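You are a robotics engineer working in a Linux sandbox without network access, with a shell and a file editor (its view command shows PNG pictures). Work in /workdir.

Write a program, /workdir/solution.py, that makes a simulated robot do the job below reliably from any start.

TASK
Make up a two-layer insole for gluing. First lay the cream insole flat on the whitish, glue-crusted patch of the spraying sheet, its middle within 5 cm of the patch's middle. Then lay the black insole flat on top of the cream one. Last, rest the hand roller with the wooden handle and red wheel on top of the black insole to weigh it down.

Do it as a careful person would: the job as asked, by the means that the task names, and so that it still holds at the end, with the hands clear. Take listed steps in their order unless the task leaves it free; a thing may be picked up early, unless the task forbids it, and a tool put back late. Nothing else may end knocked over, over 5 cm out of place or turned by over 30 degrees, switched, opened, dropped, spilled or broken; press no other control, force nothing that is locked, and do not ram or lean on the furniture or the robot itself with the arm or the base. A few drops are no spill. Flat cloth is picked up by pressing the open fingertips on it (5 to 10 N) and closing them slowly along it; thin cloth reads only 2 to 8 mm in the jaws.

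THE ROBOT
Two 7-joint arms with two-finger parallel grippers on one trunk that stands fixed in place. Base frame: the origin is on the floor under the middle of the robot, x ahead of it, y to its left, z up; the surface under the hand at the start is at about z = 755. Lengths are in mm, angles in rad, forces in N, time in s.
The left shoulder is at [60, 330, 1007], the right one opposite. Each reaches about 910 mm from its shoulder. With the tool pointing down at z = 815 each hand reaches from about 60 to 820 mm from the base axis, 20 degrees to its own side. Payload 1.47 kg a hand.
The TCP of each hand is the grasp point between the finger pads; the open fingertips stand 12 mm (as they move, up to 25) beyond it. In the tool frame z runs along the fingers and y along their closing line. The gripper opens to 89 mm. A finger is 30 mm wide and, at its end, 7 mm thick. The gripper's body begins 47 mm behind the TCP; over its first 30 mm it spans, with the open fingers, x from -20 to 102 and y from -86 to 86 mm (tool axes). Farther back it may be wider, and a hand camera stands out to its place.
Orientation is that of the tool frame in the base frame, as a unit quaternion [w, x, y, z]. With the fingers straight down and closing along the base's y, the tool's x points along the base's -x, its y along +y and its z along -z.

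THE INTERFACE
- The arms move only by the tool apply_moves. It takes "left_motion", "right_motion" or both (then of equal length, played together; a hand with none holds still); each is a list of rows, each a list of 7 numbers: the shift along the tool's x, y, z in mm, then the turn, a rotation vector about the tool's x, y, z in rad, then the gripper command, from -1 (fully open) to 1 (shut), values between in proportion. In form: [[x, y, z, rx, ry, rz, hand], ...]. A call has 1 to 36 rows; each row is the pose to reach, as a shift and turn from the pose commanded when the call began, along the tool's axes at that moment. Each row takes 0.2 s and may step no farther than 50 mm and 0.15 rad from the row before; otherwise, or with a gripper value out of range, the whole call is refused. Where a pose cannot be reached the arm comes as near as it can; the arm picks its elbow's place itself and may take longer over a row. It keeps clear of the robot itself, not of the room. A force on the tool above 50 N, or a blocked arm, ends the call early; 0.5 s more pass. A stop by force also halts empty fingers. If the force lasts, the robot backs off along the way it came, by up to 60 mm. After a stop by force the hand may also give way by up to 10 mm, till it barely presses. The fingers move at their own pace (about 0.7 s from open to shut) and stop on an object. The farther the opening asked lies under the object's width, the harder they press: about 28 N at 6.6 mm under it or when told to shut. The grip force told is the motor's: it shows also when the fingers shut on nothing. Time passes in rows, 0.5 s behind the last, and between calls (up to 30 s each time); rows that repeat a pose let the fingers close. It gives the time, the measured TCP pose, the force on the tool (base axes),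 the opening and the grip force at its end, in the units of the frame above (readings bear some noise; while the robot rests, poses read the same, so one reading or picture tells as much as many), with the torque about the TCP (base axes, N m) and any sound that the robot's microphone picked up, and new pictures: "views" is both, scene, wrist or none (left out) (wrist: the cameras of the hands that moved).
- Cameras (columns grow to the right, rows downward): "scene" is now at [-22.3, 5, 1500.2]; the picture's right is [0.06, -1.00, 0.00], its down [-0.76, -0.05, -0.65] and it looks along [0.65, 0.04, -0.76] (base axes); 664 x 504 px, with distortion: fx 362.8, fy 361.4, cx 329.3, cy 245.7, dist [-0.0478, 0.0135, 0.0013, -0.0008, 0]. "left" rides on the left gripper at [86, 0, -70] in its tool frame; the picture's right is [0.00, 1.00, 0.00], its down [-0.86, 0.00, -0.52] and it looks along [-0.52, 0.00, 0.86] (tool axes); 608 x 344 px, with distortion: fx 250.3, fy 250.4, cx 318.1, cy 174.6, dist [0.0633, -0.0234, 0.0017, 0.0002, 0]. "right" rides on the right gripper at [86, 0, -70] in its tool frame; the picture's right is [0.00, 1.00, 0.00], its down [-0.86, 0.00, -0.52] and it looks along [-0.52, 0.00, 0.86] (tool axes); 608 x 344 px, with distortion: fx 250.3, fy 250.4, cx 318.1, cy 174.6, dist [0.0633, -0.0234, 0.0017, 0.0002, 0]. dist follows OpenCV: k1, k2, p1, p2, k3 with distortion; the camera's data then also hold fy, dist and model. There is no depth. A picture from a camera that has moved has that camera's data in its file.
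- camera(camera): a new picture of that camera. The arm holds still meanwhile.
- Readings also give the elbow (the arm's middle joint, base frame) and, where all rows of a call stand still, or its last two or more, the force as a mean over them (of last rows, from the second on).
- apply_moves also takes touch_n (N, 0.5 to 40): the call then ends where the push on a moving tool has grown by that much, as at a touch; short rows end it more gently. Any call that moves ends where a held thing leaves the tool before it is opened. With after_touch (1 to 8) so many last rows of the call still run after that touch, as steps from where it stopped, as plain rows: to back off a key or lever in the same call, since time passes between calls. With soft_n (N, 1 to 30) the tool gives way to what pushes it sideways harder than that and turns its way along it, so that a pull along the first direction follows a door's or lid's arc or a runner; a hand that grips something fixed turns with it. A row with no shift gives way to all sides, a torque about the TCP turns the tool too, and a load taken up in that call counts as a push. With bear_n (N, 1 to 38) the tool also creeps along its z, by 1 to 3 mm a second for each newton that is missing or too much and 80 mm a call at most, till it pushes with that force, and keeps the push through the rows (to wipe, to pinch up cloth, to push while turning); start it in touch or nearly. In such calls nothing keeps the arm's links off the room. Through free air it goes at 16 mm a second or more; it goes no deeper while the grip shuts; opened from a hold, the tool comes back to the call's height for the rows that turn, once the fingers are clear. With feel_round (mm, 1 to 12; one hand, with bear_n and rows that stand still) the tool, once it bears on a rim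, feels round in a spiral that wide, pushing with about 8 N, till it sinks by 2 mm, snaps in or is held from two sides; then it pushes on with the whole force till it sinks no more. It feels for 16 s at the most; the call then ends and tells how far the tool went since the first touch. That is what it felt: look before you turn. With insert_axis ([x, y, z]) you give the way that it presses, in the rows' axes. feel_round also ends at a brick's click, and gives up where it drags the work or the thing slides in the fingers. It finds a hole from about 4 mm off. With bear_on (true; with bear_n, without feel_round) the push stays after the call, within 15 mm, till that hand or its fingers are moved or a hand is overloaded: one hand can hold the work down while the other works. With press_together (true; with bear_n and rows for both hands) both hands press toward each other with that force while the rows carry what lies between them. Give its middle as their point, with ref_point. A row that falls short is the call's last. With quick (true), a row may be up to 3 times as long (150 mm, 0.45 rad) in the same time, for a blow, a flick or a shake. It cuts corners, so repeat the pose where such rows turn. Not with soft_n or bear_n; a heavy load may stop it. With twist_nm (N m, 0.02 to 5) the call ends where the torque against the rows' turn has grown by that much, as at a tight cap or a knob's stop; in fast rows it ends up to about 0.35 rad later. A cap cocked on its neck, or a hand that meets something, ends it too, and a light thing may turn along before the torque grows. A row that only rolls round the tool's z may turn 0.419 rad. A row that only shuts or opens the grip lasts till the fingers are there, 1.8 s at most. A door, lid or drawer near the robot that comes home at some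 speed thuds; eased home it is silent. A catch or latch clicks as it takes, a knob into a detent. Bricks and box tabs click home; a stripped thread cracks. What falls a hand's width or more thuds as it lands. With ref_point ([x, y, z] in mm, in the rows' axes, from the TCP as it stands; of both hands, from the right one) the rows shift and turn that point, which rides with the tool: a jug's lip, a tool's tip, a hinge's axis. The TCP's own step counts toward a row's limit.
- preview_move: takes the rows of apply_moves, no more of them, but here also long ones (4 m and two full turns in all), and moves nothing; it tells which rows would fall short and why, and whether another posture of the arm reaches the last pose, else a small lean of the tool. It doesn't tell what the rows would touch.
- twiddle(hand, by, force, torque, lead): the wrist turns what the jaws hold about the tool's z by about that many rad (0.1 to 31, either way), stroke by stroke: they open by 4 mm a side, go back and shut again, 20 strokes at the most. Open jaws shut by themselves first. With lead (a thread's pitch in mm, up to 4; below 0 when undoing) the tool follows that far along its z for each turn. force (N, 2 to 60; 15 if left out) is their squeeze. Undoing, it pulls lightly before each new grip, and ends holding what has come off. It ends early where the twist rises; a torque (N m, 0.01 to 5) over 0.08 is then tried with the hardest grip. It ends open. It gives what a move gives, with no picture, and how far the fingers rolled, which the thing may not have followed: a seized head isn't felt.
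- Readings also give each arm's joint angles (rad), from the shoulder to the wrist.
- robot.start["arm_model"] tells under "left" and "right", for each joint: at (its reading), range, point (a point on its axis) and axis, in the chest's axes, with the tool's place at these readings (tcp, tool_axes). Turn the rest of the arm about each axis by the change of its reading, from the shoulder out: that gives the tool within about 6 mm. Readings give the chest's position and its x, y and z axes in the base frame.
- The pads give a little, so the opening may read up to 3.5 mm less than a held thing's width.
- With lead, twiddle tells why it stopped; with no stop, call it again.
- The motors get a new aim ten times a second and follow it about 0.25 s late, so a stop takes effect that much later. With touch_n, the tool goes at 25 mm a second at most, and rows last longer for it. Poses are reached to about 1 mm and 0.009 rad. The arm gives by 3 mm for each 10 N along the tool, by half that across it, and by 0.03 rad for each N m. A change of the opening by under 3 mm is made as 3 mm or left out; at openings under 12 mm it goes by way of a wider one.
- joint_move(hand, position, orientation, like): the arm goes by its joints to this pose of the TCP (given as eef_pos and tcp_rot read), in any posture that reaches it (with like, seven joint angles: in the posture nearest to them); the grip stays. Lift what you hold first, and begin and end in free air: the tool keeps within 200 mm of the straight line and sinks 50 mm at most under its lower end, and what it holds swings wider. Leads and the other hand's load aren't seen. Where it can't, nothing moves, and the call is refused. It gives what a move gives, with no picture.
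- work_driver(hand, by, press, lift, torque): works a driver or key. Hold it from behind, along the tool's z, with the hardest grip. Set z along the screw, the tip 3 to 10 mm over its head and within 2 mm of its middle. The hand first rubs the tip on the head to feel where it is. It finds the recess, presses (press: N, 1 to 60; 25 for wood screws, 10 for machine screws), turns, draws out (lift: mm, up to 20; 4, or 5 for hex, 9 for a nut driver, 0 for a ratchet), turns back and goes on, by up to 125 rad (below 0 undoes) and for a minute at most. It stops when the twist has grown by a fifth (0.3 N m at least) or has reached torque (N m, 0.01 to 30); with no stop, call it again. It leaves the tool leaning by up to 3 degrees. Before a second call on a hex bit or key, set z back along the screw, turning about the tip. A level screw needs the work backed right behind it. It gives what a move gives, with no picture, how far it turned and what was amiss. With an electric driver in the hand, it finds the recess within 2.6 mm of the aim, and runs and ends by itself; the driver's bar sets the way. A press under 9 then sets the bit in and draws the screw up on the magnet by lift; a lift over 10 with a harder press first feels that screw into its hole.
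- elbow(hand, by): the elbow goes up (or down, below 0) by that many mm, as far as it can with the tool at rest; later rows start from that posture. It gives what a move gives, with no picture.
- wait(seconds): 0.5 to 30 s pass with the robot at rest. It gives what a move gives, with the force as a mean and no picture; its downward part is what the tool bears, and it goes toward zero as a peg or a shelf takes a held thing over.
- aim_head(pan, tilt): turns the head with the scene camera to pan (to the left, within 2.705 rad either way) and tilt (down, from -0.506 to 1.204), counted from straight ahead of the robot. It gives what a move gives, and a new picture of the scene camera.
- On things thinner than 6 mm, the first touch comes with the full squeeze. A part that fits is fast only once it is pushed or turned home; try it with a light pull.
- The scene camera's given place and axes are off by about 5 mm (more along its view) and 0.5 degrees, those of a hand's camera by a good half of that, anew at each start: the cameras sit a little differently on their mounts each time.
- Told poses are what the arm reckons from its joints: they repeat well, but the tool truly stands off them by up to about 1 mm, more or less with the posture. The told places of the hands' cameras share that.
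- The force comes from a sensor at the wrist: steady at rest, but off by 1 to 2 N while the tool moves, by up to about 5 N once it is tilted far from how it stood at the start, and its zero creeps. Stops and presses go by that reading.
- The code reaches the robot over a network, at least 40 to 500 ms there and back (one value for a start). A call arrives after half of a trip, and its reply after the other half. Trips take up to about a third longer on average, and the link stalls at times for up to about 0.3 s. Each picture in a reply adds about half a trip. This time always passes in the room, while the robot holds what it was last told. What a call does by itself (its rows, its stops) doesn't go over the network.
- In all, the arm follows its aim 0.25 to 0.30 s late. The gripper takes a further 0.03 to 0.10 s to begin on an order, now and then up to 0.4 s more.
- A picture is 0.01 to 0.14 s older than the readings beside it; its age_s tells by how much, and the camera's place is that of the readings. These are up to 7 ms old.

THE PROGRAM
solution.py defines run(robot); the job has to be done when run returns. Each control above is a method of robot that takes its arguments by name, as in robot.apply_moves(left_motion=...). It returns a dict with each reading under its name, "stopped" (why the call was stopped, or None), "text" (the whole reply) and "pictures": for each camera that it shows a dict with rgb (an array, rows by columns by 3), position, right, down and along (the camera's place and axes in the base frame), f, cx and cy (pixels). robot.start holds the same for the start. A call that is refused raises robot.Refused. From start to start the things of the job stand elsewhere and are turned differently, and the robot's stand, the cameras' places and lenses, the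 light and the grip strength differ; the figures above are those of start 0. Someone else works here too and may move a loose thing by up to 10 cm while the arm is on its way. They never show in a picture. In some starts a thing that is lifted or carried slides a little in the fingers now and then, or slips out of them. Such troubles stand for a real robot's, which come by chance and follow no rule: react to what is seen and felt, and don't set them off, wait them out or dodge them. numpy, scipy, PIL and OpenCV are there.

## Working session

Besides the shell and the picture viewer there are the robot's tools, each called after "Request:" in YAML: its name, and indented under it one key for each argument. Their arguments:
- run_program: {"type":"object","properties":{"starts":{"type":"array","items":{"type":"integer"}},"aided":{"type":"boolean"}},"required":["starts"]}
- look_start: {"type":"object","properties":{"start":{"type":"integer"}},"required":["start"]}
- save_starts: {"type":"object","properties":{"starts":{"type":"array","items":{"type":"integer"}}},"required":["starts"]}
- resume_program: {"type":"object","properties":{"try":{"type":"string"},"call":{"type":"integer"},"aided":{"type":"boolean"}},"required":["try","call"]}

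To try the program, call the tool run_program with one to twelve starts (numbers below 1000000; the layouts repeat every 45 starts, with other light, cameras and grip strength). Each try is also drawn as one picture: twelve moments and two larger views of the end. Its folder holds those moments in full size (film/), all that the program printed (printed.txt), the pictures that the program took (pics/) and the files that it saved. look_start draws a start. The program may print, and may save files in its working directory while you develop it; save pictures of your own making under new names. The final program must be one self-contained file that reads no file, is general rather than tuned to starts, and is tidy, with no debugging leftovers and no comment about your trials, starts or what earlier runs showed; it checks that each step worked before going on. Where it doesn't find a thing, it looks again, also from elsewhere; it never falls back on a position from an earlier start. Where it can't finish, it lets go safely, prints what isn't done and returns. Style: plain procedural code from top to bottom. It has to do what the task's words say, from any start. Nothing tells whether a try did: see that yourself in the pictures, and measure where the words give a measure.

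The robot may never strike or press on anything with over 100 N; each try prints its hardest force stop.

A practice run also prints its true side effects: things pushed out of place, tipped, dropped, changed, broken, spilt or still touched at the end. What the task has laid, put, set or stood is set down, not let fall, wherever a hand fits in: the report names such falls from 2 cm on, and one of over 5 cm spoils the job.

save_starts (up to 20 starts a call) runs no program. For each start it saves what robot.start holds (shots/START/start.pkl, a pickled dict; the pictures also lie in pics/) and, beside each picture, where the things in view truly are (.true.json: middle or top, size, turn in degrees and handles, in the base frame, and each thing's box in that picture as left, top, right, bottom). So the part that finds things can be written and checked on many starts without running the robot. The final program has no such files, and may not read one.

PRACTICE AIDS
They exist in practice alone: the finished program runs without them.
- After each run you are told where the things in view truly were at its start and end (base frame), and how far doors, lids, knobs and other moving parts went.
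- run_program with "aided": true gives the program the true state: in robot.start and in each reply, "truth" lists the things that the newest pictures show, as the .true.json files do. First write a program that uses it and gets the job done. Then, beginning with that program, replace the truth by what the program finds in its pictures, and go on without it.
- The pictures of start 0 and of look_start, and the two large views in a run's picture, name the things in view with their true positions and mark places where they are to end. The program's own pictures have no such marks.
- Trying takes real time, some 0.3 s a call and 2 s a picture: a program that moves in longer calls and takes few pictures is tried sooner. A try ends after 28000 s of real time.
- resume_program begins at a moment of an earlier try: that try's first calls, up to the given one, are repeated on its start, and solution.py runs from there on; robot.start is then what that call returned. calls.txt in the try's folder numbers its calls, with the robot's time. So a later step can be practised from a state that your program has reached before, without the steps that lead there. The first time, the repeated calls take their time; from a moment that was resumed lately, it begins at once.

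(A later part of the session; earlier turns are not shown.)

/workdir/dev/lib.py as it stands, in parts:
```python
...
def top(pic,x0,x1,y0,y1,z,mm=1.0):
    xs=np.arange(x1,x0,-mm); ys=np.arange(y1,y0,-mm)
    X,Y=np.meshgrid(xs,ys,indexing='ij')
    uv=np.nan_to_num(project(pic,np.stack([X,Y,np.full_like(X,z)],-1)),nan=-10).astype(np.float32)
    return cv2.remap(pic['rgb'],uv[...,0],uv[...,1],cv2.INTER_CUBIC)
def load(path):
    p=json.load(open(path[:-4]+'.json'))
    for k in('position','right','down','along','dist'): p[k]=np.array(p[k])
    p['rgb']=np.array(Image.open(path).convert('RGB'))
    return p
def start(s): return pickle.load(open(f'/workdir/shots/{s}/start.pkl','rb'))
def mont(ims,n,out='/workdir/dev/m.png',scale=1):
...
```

View /workdir/dev/m.png

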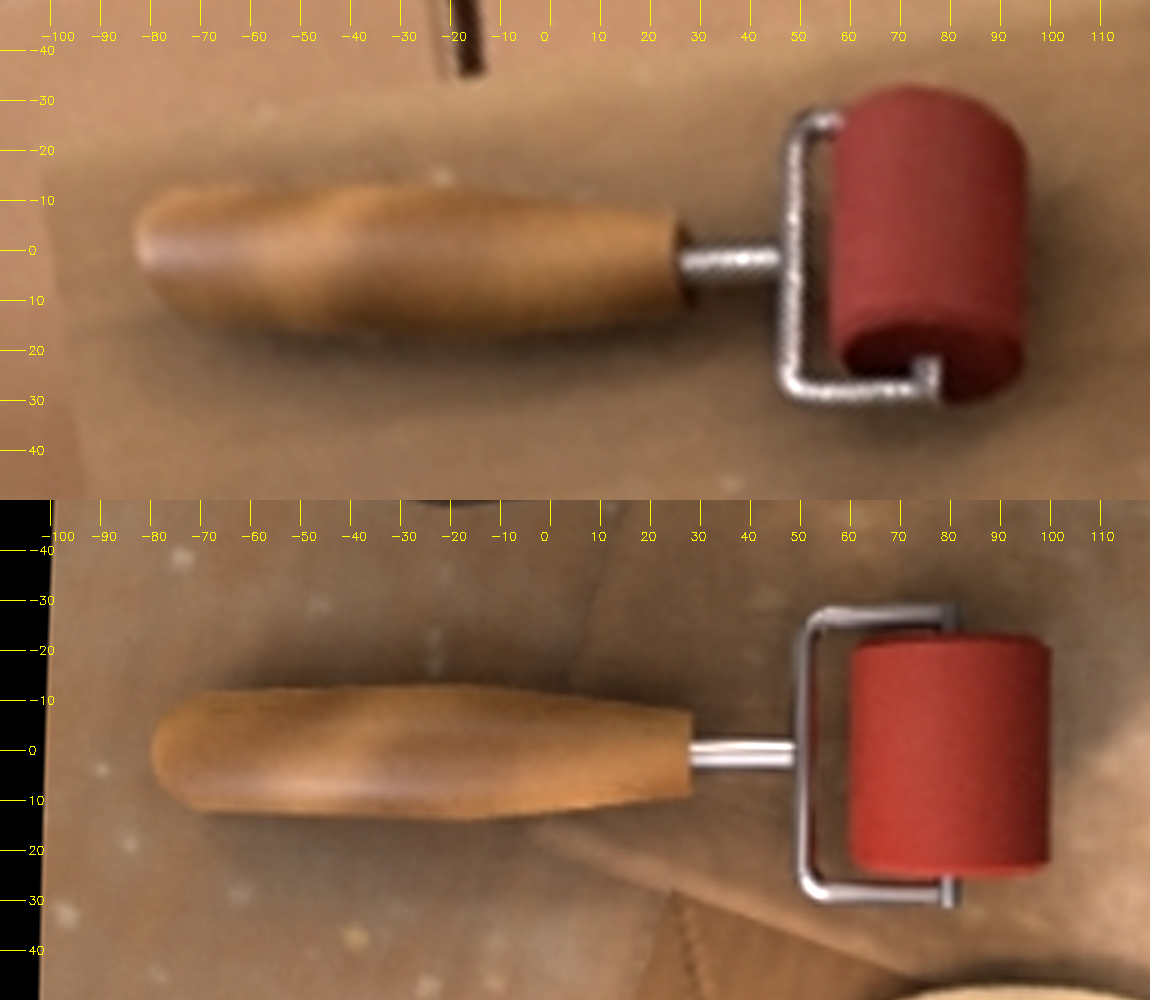

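```bash
cd /workdir/dev; cat > p1_head.py <<'E'
"""Lay the cream insole on the glue patch, the black one on it and the roller on top.

The left arm does all the work and looks with its own camera; the right one is parked.
Lengths are in mm, angles in rad. A place on the bench is (x, y, turn). A hand pose is
(x, y, z, heading, lean): the fingers point down and lean towards the heading.
"""
import cv2
import numpy as np
from scipy import ndimage
from scipy.optimize import minimize
from scipy.spatial.transform import Rotation

BENCH = 755.0
SHOULDER = np.array([60.0, 330.0, 1007.0])
OPEN = 89.0

# Outline of a 250 mm insole from heel to toe: station, right edge, left edge.
SOLE = np.array([
    (-125, 7, 7), (-124, 1, 14), (-121, -4.5, 22), (-116, -10.5, 28.5), (-110, -15.5, 34),
    (-100, -20, 39), (-90, -22.5, 40.5), (-80, -23.5, 40.5), (-60, -25, 38), (-40, -28, 34.5),
    (-20, -32.5, 32.5), (0, -38, 34), (20, -42.5, 38), (40, -45, 42.5), (60, -45, 45.5),
    (80, -41, 43.5), (90, -37, 40.5), (100, -32, 37), (110, -25, 31), (116, -19, 25.5),
    (121, -12.5, 18.5), (124, -5.5, 10.5), (125, 2.5, 2.5)])
# Outline of the roller from the end of its handle to its wheel: station, half width.
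ROLLER_SIDE = np.array([
    (-78, 0), (-76, 6), (-68, 11.5), (-20, 13.5), (27, 8.5), (27, 2.5), (48, 2.5), (48, 28),
    (52, 30), (78, 30), (78, 23), (97, 23), (97, 0)])
WHEEL = np.array([77.5, 0.0])

SOLE_RIM = np.vstack([SOLE[:, [0, 1]], SOLE[::-1][:, [0, 2]]])
ROLLER_RIM = np.vstack([ROLLER_SIDE * (1, -1), ROLLER_SIDE[::-1]])
RIM = {'cream': SOLE_RIM, 'black': SOLE_RIM * 1.08, 'roller': ROLLER_RIM}
LEVEL = {'cream': BENCH + 2, 'black': BENCH + 5, 'roller': BENCH + 11}


# ---------------------------------------------------------------- plane geometry

def unit(angle):
    return np.array([np.cos(angle), np.sin(angle)])


def wrap(angle):
    return (angle + np.pi) % (2 * np.pi) - np.pi


def bearing(point):
    """Direction from the shoulder to a point."""
    return np.arctan2(point[1] - SHOULDER[1], point[0] - SHOULDER[0])


def to_bench(place, points):
    c, s = unit(place[2])
    return np.asarray(points, float) @ np.array([[c, s], [-s, c]]) + place[:2]


def to_thing(place, points):
    c, s = unit(place[2])
    return (np.asarray(points, float) - place[:2]) @ np.array([[c, -s], [s, c]])


def rim_samples(name, count=120):
    """Evenly spaced points of a thing's outline, and the outline's direction at them."""
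    rim = RIM[name] @ (1, 1j)
    run = np.r_[0, np.cumsum(abs(np.diff(rim)))]
    at = (np.arange(count) + 0.5) * run[-1] / count
    points = np.interp(at, run, rim)
    along = np.interp(at + 1.5, run, rim) - np.interp(at - 1.5, run, rim)
    return np.c_[points.real, points.imag], along / abs(along)


def depth_inside(name, place, points):
    """How far bench points lie inside a thing's outline (below 0: outside)."""
    rim = to_bench(place, RIM[name]).astype(np.float32)
    return np.array([cv2.pointPolygonTest(rim, (float(x), float(y)), True)
                     for x, y in np.reshape(points, (-1, 2))])


def clearance(name, place, other, other_place):
    """Least distance between two outlines (below 0: they overlap)."""
    return -depth_inside(name, place, to_bench(other_place, rim_samples(other, 60)[0])).max()


def mismatch(name, place, other_place):
    """Largest distance between like points of a thing at two places."""
    shifts = to_bench(place, RIM[name]) - to_bench(other_place, RIM[name])
    return np.linalg.norm(shifts, axis=1).max()


E
cat > p2_vision.py <<'E'
# ---------------------------------------------------------------- pictures

def tool_frame(reply, hand='left'):
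    w, x, y, z = reply[hand + '_tcp_rot']
    return np.array(reply[hand + '_eef_pos'], float), Rotation.from_quat([x, y, z, w]).as_matrix()


def fingertip(gap):
    """How far the fingertips stand beyond the TCP at this opening."""
    return np.interp(gap, (0, 30, 50, 60, 70, 80, 89), (24.5, 25, 23, 21.3, 18.7, 15.7, 12.5))


def project(picture, points):
    """Pixels of points in the base frame; far outside the picture where they can't be seen."""
    ray = points - np.asarray(picture['position'])
    depth = np.maximum(ray @ picture['along'], 1e-3)
    x, y = ray @ picture['right'] / depth, ray @ picture['down'] / depth
    r2 = x * x + y * y
    k1, k2, p1, p2, k3 = picture['dist']
    gain = np.where(r2 < 2.8, 1 + k1 * r2 + k2 * r2 ** 2 + k3 * r2 ** 3, 1)
    u = x * gain + np.where(r2 < 2.8, 2 * p1 * x * y + p2 * (r2 + 2 * x * x), 0)
    v = y * gain + np.where(r2 < 2.8, 2 * p2 * x * y + p1 * (r2 + 2 * y * y), 0)
    pixels = np.stack([u * picture['f'] + picture['cx'], v * picture['fy'] + picture['cy']], -1)
    return np.clip(pixels, -5000, 5000).astype(np.float32)


def prepare(reply):
    """The hand's picture with its colours (brightness, redness, blueness) and a finger mask."""
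    picture = dict(reply['pictures']['left'])
    r, g, b = cv2.split(np.log(cv2.GaussianBlur(np.float32(picture['rgb']), (0, 0), 0.8) + 6))
    picture['colour'] = np.dstack([(r + g + b) / 3, r - g, b - g])
    free = np.zeros(r.shape, np.uint8)
    free[3:-3, 3:-3] = 1
    tcp, axes = tool_frame(reply)
    half, tip = reply['left_finger_gap'] / 2, fingertip(reply['left_finger_gap'])
    for side in (1, -1):
        corners = [(x, side * y, z) for x in (-19, 19) for y, z in (
            (half - 3, tip + 2), (half + 10, tip + 2), (half - 3, tip - 60), (half + 24, tip - 60))]
        linkage = [(x, side * y, z) for x in (-22, 22) for y, z in (
            (half, tip - 45), (half + 24, tip - 45), (half, -55), (75, -55))]
        for part in (corners, linkage):
            pixels = project(picture, tcp + np.array(part) @ axes.T)
            cv2.fillConvexPoly(free, cv2.convexHull(np.int32(pixels)), 0)
    picture['free'] = free
    return picture


def plan_view(picture, middle, reach, level, cell):
    """The picture redrawn as a square map of a level plane; rows run along x, columns along y."""
    ticks = np.arange(-reach, reach + cell / 2, cell)
    x, y = np.meshgrid(middle[0] + ticks, middle[1] + ticks, indexing='ij')
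    pixels = project(picture, np.dstack([x, y, np.full_like(x, level)]))
    pixel_size = (picture['position'][2] - level) / picture['f']
    colour = cv2.GaussianBlur(picture['colour'], (0, 0), max(0.3, 0.6 * cell / pixel_size))
    colour = cv2.remap(colour, pixels, None, cv2.INTER_LINEAR, borderMode=cv2.BORDER_REPLICATE)
    seen = cv2.remap(picture['free'], pixels, None, cv2.INTER_NEAREST)
    slopes = np.gradient(colour * np.float32((1, 2.5, 2.5)), cell, axis=(0, 1))
    edges = ((slopes[0] + 1j * slopes[1]) ** 2).sum(2) * seen
    faint = 0.025 / np.hypot(cell, pixel_size)
    return {'corner': np.array([x[0, 0], y[0, 0]]), 'cell': cell, 'colour': colour,
            'seen': seen.astype(np.float32), 'edges': edges / (abs(edges) + faint ** 2),
            'sharp': edges / np.sqrt(abs(edges) + faint ** 2) / faint}


def sample(view, layer, points):
    return ndimage.map_coordinates(layer, ((points - view['corner']) / view['cell']).T, order=1)


def colour_at(view, points):
    """Median colour at those of the points that are in sight, or None."""
    points = points[sample(view, view['seen'], points) > 0.99]
    if len(points) < 3:
        return None
    return np.array([np.median(sample(view, view['colour'][..., k], points)) for k in range(3)])


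def rough_places(view, name, count=5):
    """The places in a map where edges agree best with a thing's outline."""
    points, along = rim_samples(name)
    half = int(np.linalg.norm(points, axis=1).max() / view['cell']) + 2
    layers = [np.float32(view['edges'].real), np.float32(view['edges'].imag)]
    best = np.full(view['seen'].shape, -np.inf)
    best_turn = np.zeros_like(best)
    for turn in np.radians(np.arange(0, 360, 4)):
        cells = np.rint(to_bench(np.array([0, 0, turn]), points) / view['cell']).astype(int) + half
        stencil = np.zeros((2 * half + 1,) * 2, np.complex64)
        np.add.at(stencil, tuple(cells.T), -(along * np.exp(1j * turn)) ** 2)
        score = sum(cv2.filter2D(layer, -1, np.float32(part), borderType=cv2.BORDER_CONSTANT)
                    for layer, part in zip(layers, (stencil.real, stencil.imag)))
        best_turn[score > best] = turn
        best = np.maximum(best, score)
    if name == 'roller':
        best -= 20 * ~ndimage.binary_dilation(view['seen'] > 0)
    peaks = np.argwhere(best == ndimage.maximum_filter(best, 9))
    peaks = peaks[np.argsort(-best[tuple(peaks.T)])[:count]]
    return [np.r_[view['corner'] + peak * view['cell'], best_turn[tuple(peak)]] for peak in peaks]


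def fit_outline(picture, name, guess, level):
    """Refine a place; gives it with how well edges follow the outline and how much is in sight."""
    points, along = rim_samples(name)

    def agreement(view, layer, place):
        values = sample(view, view[layer], to_bench(place, points))
        return -(values * np.conj(along * np.exp(1j * place[2])) ** 2).real

    place, scale = np.array(guess, float), np.array([1, 1, 0.01])
    for cell, layer in ((4, 'edges'), (1.2, 'sharp')):
        view = plan_view(picture, place, 175, level, cell)
        simplex = place / scale + np.vstack([np.zeros(3), np.eye(3) * cell])
        place = scale * minimize(lambda q: -agreement(view, layer, q * scale).mean(), place / scale,
                                 method='Nelder-Mead', options={
                                     'initial_simplex': simplex, 'xatol': 0.1, 'fatol': 1e-3}).x
    in_sight = sample(view, view['seen'], to_bench(place, points)) > 0.99
    quality = agreement(view, 'edges', place)[in_sight].sum() / max(in_sight.sum(), 1)
    return place, quality, in_sight.mean(), view


def has_its_colour(view, name, place):
    """Whether the inside of a fitted outline is coloured like that thing."""
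    points = rim_samples(name)[0]
    around = colour_at(view, to_bench(place, points * (1.15, 1.5)))
    if name == 'roller':
        wheel = WHEEL + np.mgrid[-10:11:5, -12:13:6].reshape(2, -1).T
        inside = colour_at(view, to_bench(place, wheel))
    else:
        inside = colour_at(view, to_bench(place, points * (0.9, 0.75)))
    if inside is None or around is None:
        return False
    view['dbg'] = (inside, around)
    if name == 'roller':
        return inside[1] > max(around[1] + 0.2, 0.5)
    if name == 'black':
        return inside[0] < around[0] - 0.1 and inside[1] - inside[2] < 0.55
    return inside[0] > around[0] - 0.15 and inside[1] < 0.45 and inside[2] < -0.08


def confirm(picture, name, guess, level=None, least_seen=0.3):
    """The thing's exact place if the picture shows it near the guess, else None."""
    place, quality, seen, view = fit_outline(picture, name, guess, level or LEVEL[name])
    good = quality > (0.3 if name == 'roller' else 0.5) and seen > least_seen
    return place if good and has_its_colour(view, name, place) else None


def detect(picture, name):
    """The thing's place anywhere in the picture, or None."""
    camera, along = picture['position'], picture['along']
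    height = camera[2] - BENCH
    middle = camera[:2] - along[:2] * height / along[2]
    view = plan_view(picture, middle, min(1.5 * height, 600), LEVEL[name], 3)
    for guess in rough_places(view, name):
        place = confirm(picture, name, guess, least_seen=0.55)
        if place is not None:
            return place
    return None


E
cat > tv.py <<'E'
import sys,time,json
from lib import start,mont
exec(open('p1_head.py').read()+open('p2_vision.py').read())
NAMES={'cream':'medium foam insole','black':'large black foam insole','roller':'hand roller'}
ims=[]
for s in range(35):
    st=start(s); pic=prepare(st)
    T={}
    for c in ['scene','left','right']:
        for t in json.load(open(f'../shots/{s}/pics/000_{c}.true.json'))['things']: T.setdefault(t['name'],t)
    o=f'{s:2d}'
    for n in NAMES:
        t=T[NAMES[n]]; tr=np.r_[t['centre'][:2],np.radians(t['yaw'])]
        p,q,seen,v=fit_outline(pic,n,tr,LEVEL[n]); ok=has_its_colour(v,n,p)
        t0=time.time(); d=detect(pic,n); dt=time.time()-t0
        o+=f' | {n[0]} q{q:.2f} s{seen:.2f} {int(ok)} '+(f'({d[0]-tr[0]:.0f},{d[1]-tr[1]:.0f},{np.degrees(wrap(d[2]-tr[2])):.0f})' if d is not None else 'none')
    print(o,f'{dt:.1f}s',flush=True)
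    if s<4:
        im=pic['rgb'].copy(); im[pic['free']==0,1]+=60; ims.append(im)
mont(ims,2)
E
python3 tv.py
```

```text
 0 | c q0.87 s0.63 1 (4,4,0) | b q0.97 s0.93 1 (2,1,0) | r q0.84 s0.62 0 none 0.5s
 1 | c q0.96 s0.30 1 none | b q0.98 s0.77 1 (-5,-6,-0) | r q0.59 s0.62 1 none 0.6s
 2 | c q0.95 s0.68 1 (-4,0,0) | b q0.98 s1.00 1 (-4,-1,0) | r q0.74 s1.00 1 (-4,-2,-1) 1.4s
 3 | c q0.98 s0.66 1 (-6,4,0) | b q0.97 s0.85 1 (-5,1,-0) | r q0.64 s0.33 0 none 1.5s
 4 | c q0.91 s0.33 1 none | b q0.95 s0.37 1 none | r q0.00 s0.00 0 none 0.6s
 5 | c q0.70 s0.47 1 (-188,213,95) | b q0.99 s1.00 1 (-4,-2,0) | r q0.48 s0.38 1 none 1.4s
 6 | c q0.93 s1.00 1 (-1,6,-0) | b q0.98 s1.00 1 (-1,2,-1) | r q0.73 s1.00 1 (4,3,1) 1.4s
 7 | c q0.89 s1.00 1 (-6,-4,0) | b q0.98 s1.00 1 (-5,-3,-1) | r q0.81 s1.00 1 (-4,-5,0) 1.4s
 8 | c q0.94 s1.00 1 (-8,6,0) | b q0.97 s0.83 1 (-12,5,-0) | r q0.78 s1.00 1 (-6,4,1) 1.3s
 9 | c q0.94 s0.81 1 (0,1,0) | b q0.98 s1.00 1 (2,0,0) | r q0.80 s0.59 0 none 1.4s
10 | c q0.96 s0.43 1 none | b q0.98 s1.00 1 (-5,-1,-1) | r q0.70 s0.42 0 none 1.5s
11 | c q0.97 s0.58 1 (-5,9,2) | b q0.98 s1.00 1 (-5,4,-0) | r q0.82 s1.00 1 (0,4,0) 1.4s
12 | c q0.96 s0.70 1 (-4,0,0) | b q0.97 s0.72 1 (-4,-1,1) | r q0.84 s1.00 1 (0,-2,-0) 1.4s
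13 | c q0.98 s0.61 1 (-2,7,0) | b q0.98 s0.81 1 (-2,3,-0) | r q0.55 s0.45 1 none 1.5s
14 | c q0.98 s0.43 1 none | b q0.98 s0.77 1 (-3,0,-1) | r q0.70 s0.22 0 none 0.5s
15 | c q0.96 s0.45 1 (-2,13,9) | b q0.98 s1.00 1 (-0,0,-1) | r q0.79 s0.57 0 none 1.5s
16 | c q0.95 s1.00 1 (-3,4,0) | b q0.98 s0.91 1 (-5,4,-1) | r q0.70 s0.71 1 (-2,5,-3) 1.5s
17 | c q0.96 s0.58 1 (-5,2,1) | b q0.98 s0.81 1 (-5,-2,-0) | r q0.00 s0.00 0 none 0.6s
18 | c q0.95 s0.48 1 (-8,15,10) | b q0.98 s0.95 1 (-7,-2,-1) | r q0.67 s0.25 0 none 1.5s
19 | c q0.96 s0.32 1 none | b q0.97 s0.57 1 (4,4,-0) | r q0.81 s0.85 1 (4,-3,-0) 0.5s
20 | c q0.94 s0.68 1 (-0,0,0) | b q0.98 s1.00 1 (1,2,-1) | r q0.00 s0.00 0 none 1.5s
21 | c q0.95 s0.79 1 (-1,-2,0) | b q0.98 s1.00 1 (-1,-3,0) | r q0.57 s0.28 1 none 1.5s
22 | c q0.98 s0.61 1 (-8,-0,-0) | b q0.98 s1.00 1 (-4,-5,-1) | r q0.84 s0.79 1 (-3,-0,-0) 1.5s
23 | c q0.97 s0.54 1 none | b q0.98 s0.82 1 (-3,-5,-0) | r q0.49 s0.54 1 none 0.6s
24 | c q0.81 s0.61 1 none | b q0.98 s1.00 1 (-3,-3,-0) | r q0.79 s0.85 1 (3,2,1) 1.5s
25 | c q0.93 s0.66 1 (-4,2,-0) | b q0.98 s0.57 1 (-216,-105,150) | r q0.39 s0.66 1 none 1.5s
26 | c q0.98 s0.08 0 none | b q0.97 s0.86 1 (-2,-5,0) | r q0.55 s0.87 1 (-1,-13,-0) 1.5s
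27 | c q0.82 s0.65 1 (-57,85,-176) | b q0.98 s1.00 1 (-4,-3,-1) | r q0.87 s0.38 0 none 1.6s
28 | c q0.93 s1.00 1 (-11,0,-0) | b q0.97 s1.00 1 (-16,-3,-0) | r q0.67 s0.64 1 none 1.5s
29 | c q0.98 s0.45 1 none | b q0.98 s0.72 1 (-6,-3,-0) | r q0.68 s1.00 1 (2,-5,-2) 1.5s
30 | c q0.76 s0.93 1 (-0,-1,0) | b q0.98 s1.00 1 (-0,2,-1) | r q0.64 s1.00 1 (-2,-2,1) 1.5s
31 | c q0.98 s0.42 1 none | b q0.97 s1.00 1 (1,2,-1) | r q0.68 s1.00 1 (3,-4,1) 1.4s
32 | c q0.98 s0.68 1 (-6,2,-0) | b q0.97 s1.00 1 (-8,-4,-0) | r q0.83 s0.66 0 none 1.6s
33 | c q0.96 s0.62 1 (-7,3,-0) | b q0.98 s1.00 1 (-5,0,-0) | r q0.81 s1.00 1 (-2,1,0) 1.6s
34 | c q0.94 s0.63 1 (3,-2,0) | b q0.98 s0.41 1 (-239,130,-118) | r q0.50 s0.52 0 none 1.5s
```

View /workdir/dev/m.png

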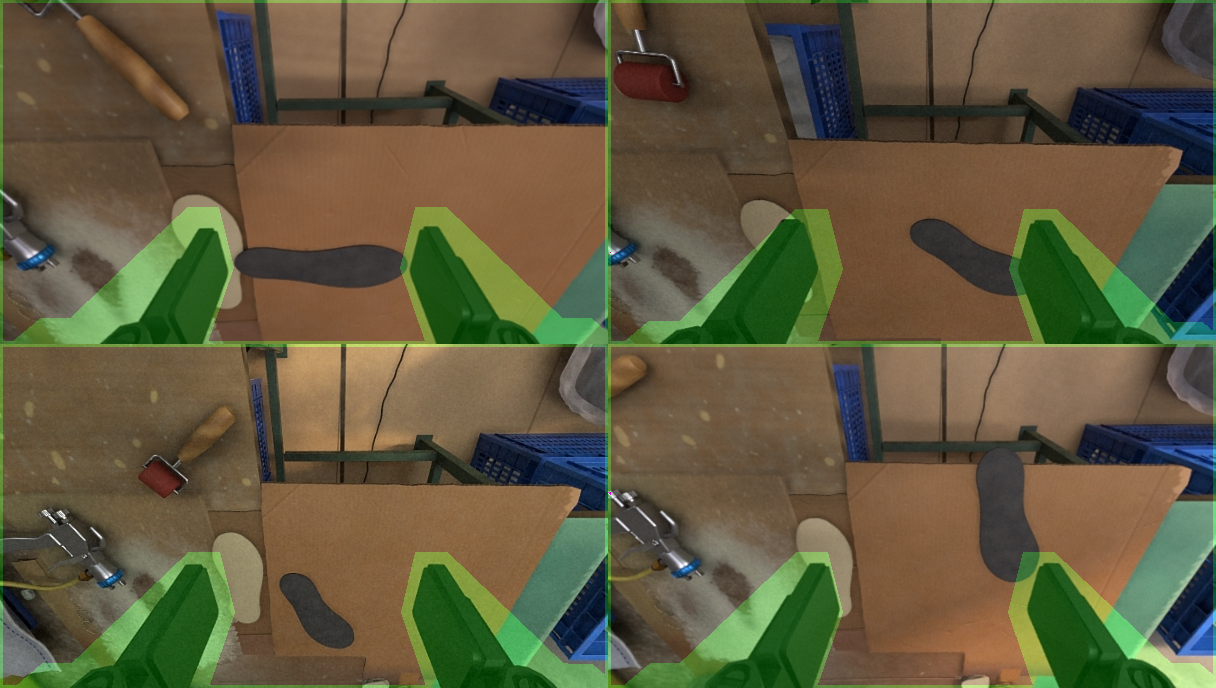

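```bash
cd /workdir/dev; python3 - <<'E'
s=open('p2_vision.py').read()
s=s.replace("""        corners = [(x, side * y, z) for x in (-19, 19) for y, z in (
            (half - 3, tip + 2), (half + 10, tip + 2), (half - 3, tip - 60), (half + 24, tip - 60))]
        linkage = [(x, side * y, z) for x in (-22, 22) for y, z in (
            (half, tip - 45), (half + 24, tip - 45), (half, -55), (75, -55))]
        for part in (corners, linkage):""","""        finger = [(x, side * y, z) for x in (-18, 18) for y, z in (
            (half - 3, tip + 2), (half + 10, tip + 2), (half - 3, tip - 55), (half + 15, tip - 55))]
        linkage = [(x, side * y, z) for x in (-18, 18) for y, z in (
            (half, tip - 45), (half + 20, tip - 45), (half, -55), (65, -55))]
        for part in (finger, linkage):""")
s=s.replace("""    if name == 'roller':
        best -= 20 * ~ndimage.binary_dilation(view['seen'] > 0)
""","")
i=s.index("def confirm(")
s=s[:i]+'''def judge(picture, name, guess, level, least_seen):
    """A refined place and its merit, which is 0 unless the thing really shows there."""
    place, quality, seen, view = fit_outline(picture, name, guess, level)
    good = quality > (0.45 if name == 'roller' else 0.72) and seen > least_seen
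    return place, quality * np.sqrt(seen) * (good and has_its_colour(view, name, place))


def confirm(picture, name, guess, level=None):
    """The thing's exact place if the picture shows it about where guessed, else None."""
    place, merit = judge(picture, name, guess, level or LEVEL[name], 0.2)
    return place if merit else None


def ground_view(picture, level):
    camera, along = picture['position'], picture['along']
    height = camera[2] - level
    return plan_view(picture, camera[:2] - along[:2] * height / along[2], 1.5 * height, level, 3)


def detect(picture, name):
    """The thing's place anywhere in the picture, or None."""
    guesses = rough_places(ground_view(picture, LEVEL[name]), name)
    fits = [judge(picture, name, guess, LEVEL[name], 0.45) for guess in guesses]
    place, merit = max(fits, key=lambda fit: fit[1])
    return place if merit else None


def share_in_sight(picture, name, place):
    points = to_bench(place, rim_samples(name)[0])
    pixels = project(picture, np.c_[points, np.full(len(points), LEVEL[name])])
    return cv2.remap(picture['free'], pixels[None], None, cv2.INTER_NEAREST).mean()


def blank_out(picture, name, place):
    """Mark a thing's footprint as out of sight, for what may lie under it."""
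    points = to_bench(place, RIM[name] * (1.02, 1.06))
    pixels = project(picture, np.c_[points, np.full(len(points), LEVEL[name])])
    cv2.fillPoly(picture['free'], [np.int32(pixels)], 0)


'''
open('p2_vision.py','w').write(s)
E
cat > p3_motion.py <<'E'
# ---------------------------------------------------------------- moving the hand

class Setback(Exception):
    """A step did not come out as planned."""


def hand_axes(pose):
    """The tool's axes, with the camera on the side that the fingers lean to."""
    ahead, up = np.r_[unit(pose[3]), 0], np.array([0, 0, 1.0])
    cos, sin = unit(pose[4])
    x, z = ahead * cos + up * sin, ahead * sin - up * cos
    return np.stack([x, np.cross(z, x), z], 1)


def hand_pose(arm):
    tcp, axes = tool_frame(arm['reply'])
    heading = np.arctan2(axes[0, 1], -axes[1, 1])
    return np.r_[tcp, heading, np.arctan2(axes[:2, 2] @ unit(heading), -axes[2, 2])]


def raised(pose, by):
    return pose + (0, 0, by, 0, 0)


def tip_drop(lean, gap):
    """How far the lowest corner of the fingertips lies under the TCP."""
    return fingertip(gap) * np.cos(lean) + 15 * abs(np.sin(lean))


def stretch(pose):
    """How far from the shoulder the wrist has to be for this pose."""
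    axis = hand_axes(pose)[:, 2]
    span = pose[:3] - 247 * axis - SHOULDER
    along = span @ axis
    return np.hypot(along, np.sqrt(span @ span - along ** 2) - 76)


def reachable(pose):
    return 170 < stretch(pose) < 640 and abs(wrap(pose[3] - bearing(pose))) < 2.7


def poses_between(start, goal, shares):
    """Poses on the way; the hand never turns through the heading that faces the shoulder."""
    start, goal = np.array(start), np.array(goal)
    for pose in (start, goal):
        pose[3] = bearing(pose) + wrap(pose[3] - bearing(pose))
    return start + np.outer(shares, goal - start)


def play(arm, poses, gaps, **options):
    """Run through poses and openings, a row each; gives the reason of a stop, if any."""
    tcp, axes = tool_frame(arm['reply'])
    for first in range(0, len(poses), 24):
        part = list(zip(poses, gaps))[first:first + 24]
        rows = [np.r_[(pose[:3] - tcp) @ axes,
                      Rotation.from_matrix(axes.T @ hand_axes(pose)).as_rotvec(),
                      1 - 2 * gap / OPEN].tolist() for pose, gap in part]
        last = first + 24 >= len(poses)
        extra = {key: value for key, value in options.items() if last or key != 'views'}
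        arm['reply'] = arm['robot'].apply_moves(left_motion=rows, **extra)
        tcp, axes, arm['gap'] = part[-1][0][:3], hand_axes(part[-1][0]), part[-1][1]
        if arm['reply']['stopped']:
            break
    return arm['reply']['stopped']


def move(arm, goal, gap=None, step=45, **options):
    """Ease the hand to a pose and check that it got there."""
    start, end = poses_between(hand_pose(arm), goal, (0, 1))
    size = max(np.linalg.norm((end - start)[:3]) / step, np.linalg.norm((end - start)[3:]) / 0.12)
    count = int(size * np.pi / 2) + 2
    shares = (1 - np.cos(np.pi * np.arange(1, count + 1) / count)) / 2
    gaps = [arm['gap'] if gap is None else gap] * count
    stopped = play(arm, poses_between(start, end, shares), gaps, **options)
    if stopped or np.linalg.norm(hand_pose(arm)[:3] - goal[:3]) > 10:
        raise Setback(stopped or 'the hand fell short of its pose')


def touch_down(arm, pose, depth, force):
    """Sink slowly over a pose until something is felt; gives whether it was."""
    heights = hand_pose(arm)[2] - np.arange(2.5, depth + 2.5, 2.5)
    poses = [np.r_[pose[:2], height, pose[3:]] for height in heights]
    return bool(play(arm, poses, [arm['gap']] * len(poses), touch_n=force))


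def photograph(arm):
    return prepare({**arm['reply'], 'pictures': arm['robot'].camera(camera='left')['pictures']})


def view_pose(spot, height):
    """A pose from which the camera looks at a spot as steeply as the arm allows."""
    heading = bearing(spot)
    wanted = np.linalg.norm(spot[:2] - SHOULDER[:2]) - 30
    for radius in sorted(range(300, 900, 10), key=lambda radius: abs(radius - wanted)):
        lean = np.clip(0.54 + np.arctan2(wanted - radius, height), 0, 0.8)
        pose = np.r_[SHOULDER[:2] + radius * unit(heading), BENCH + height, heading, lean]
        pose[:3] -= hand_axes(pose) @ (86, 0, -70)
        if 230 < stretch(pose) < 610:
            break
    return pose


def look(arm, spot, height):
    move(arm, view_pose(np.array(spot, float), height), OPEN)
    return photograph(arm)


def take_start_poses(arm):
    """Park the right hand at its own side and bring the left one over the bench."""
    robot = arm['robot']
    tcp, axes = tool_frame(arm['reply'], 'right')
    shift = (np.array([330, -450, BENCH + 300]) - tcp) @ axes
    count = int(np.linalg.norm(shift) / 40) + 1
    robot.apply_moves(right_motion=[[*(shift * (k + 1) / count).tolist(), 0, 0, 0, -1]
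                                    for k in range(count)])
    pose = view_pose(np.array([700.0, SHOULDER[1]]), 400)
    x, y, z, w = Rotation.from_matrix(hand_axes(pose)).as_quat().tolist()
    arm['reply'] = robot.joint_move(hand='left', position=pose[:3].tolist(),
                                    orientation=[w, x, y, z], like=[0, 0, 0, 2, 0, 0.7, 0])


E
cat > e4.py <<'E'
def run(robot):
    arm={'robot':robot,'reply':robot.start,'gap':OPEN}
    take_start_poses(arm)
    for spot,h in (((790,130),400),((730,520),400),((390,130),400)):
        p=look(arm,spot,h)
        print(spot,np.round(hand_pose(arm),2),arm['reply']['left_joint angles'])
E
cat p1_head.py p2_vision.py p3_motion.py e4.py > ../solution.py
```

```text
(no output)
```

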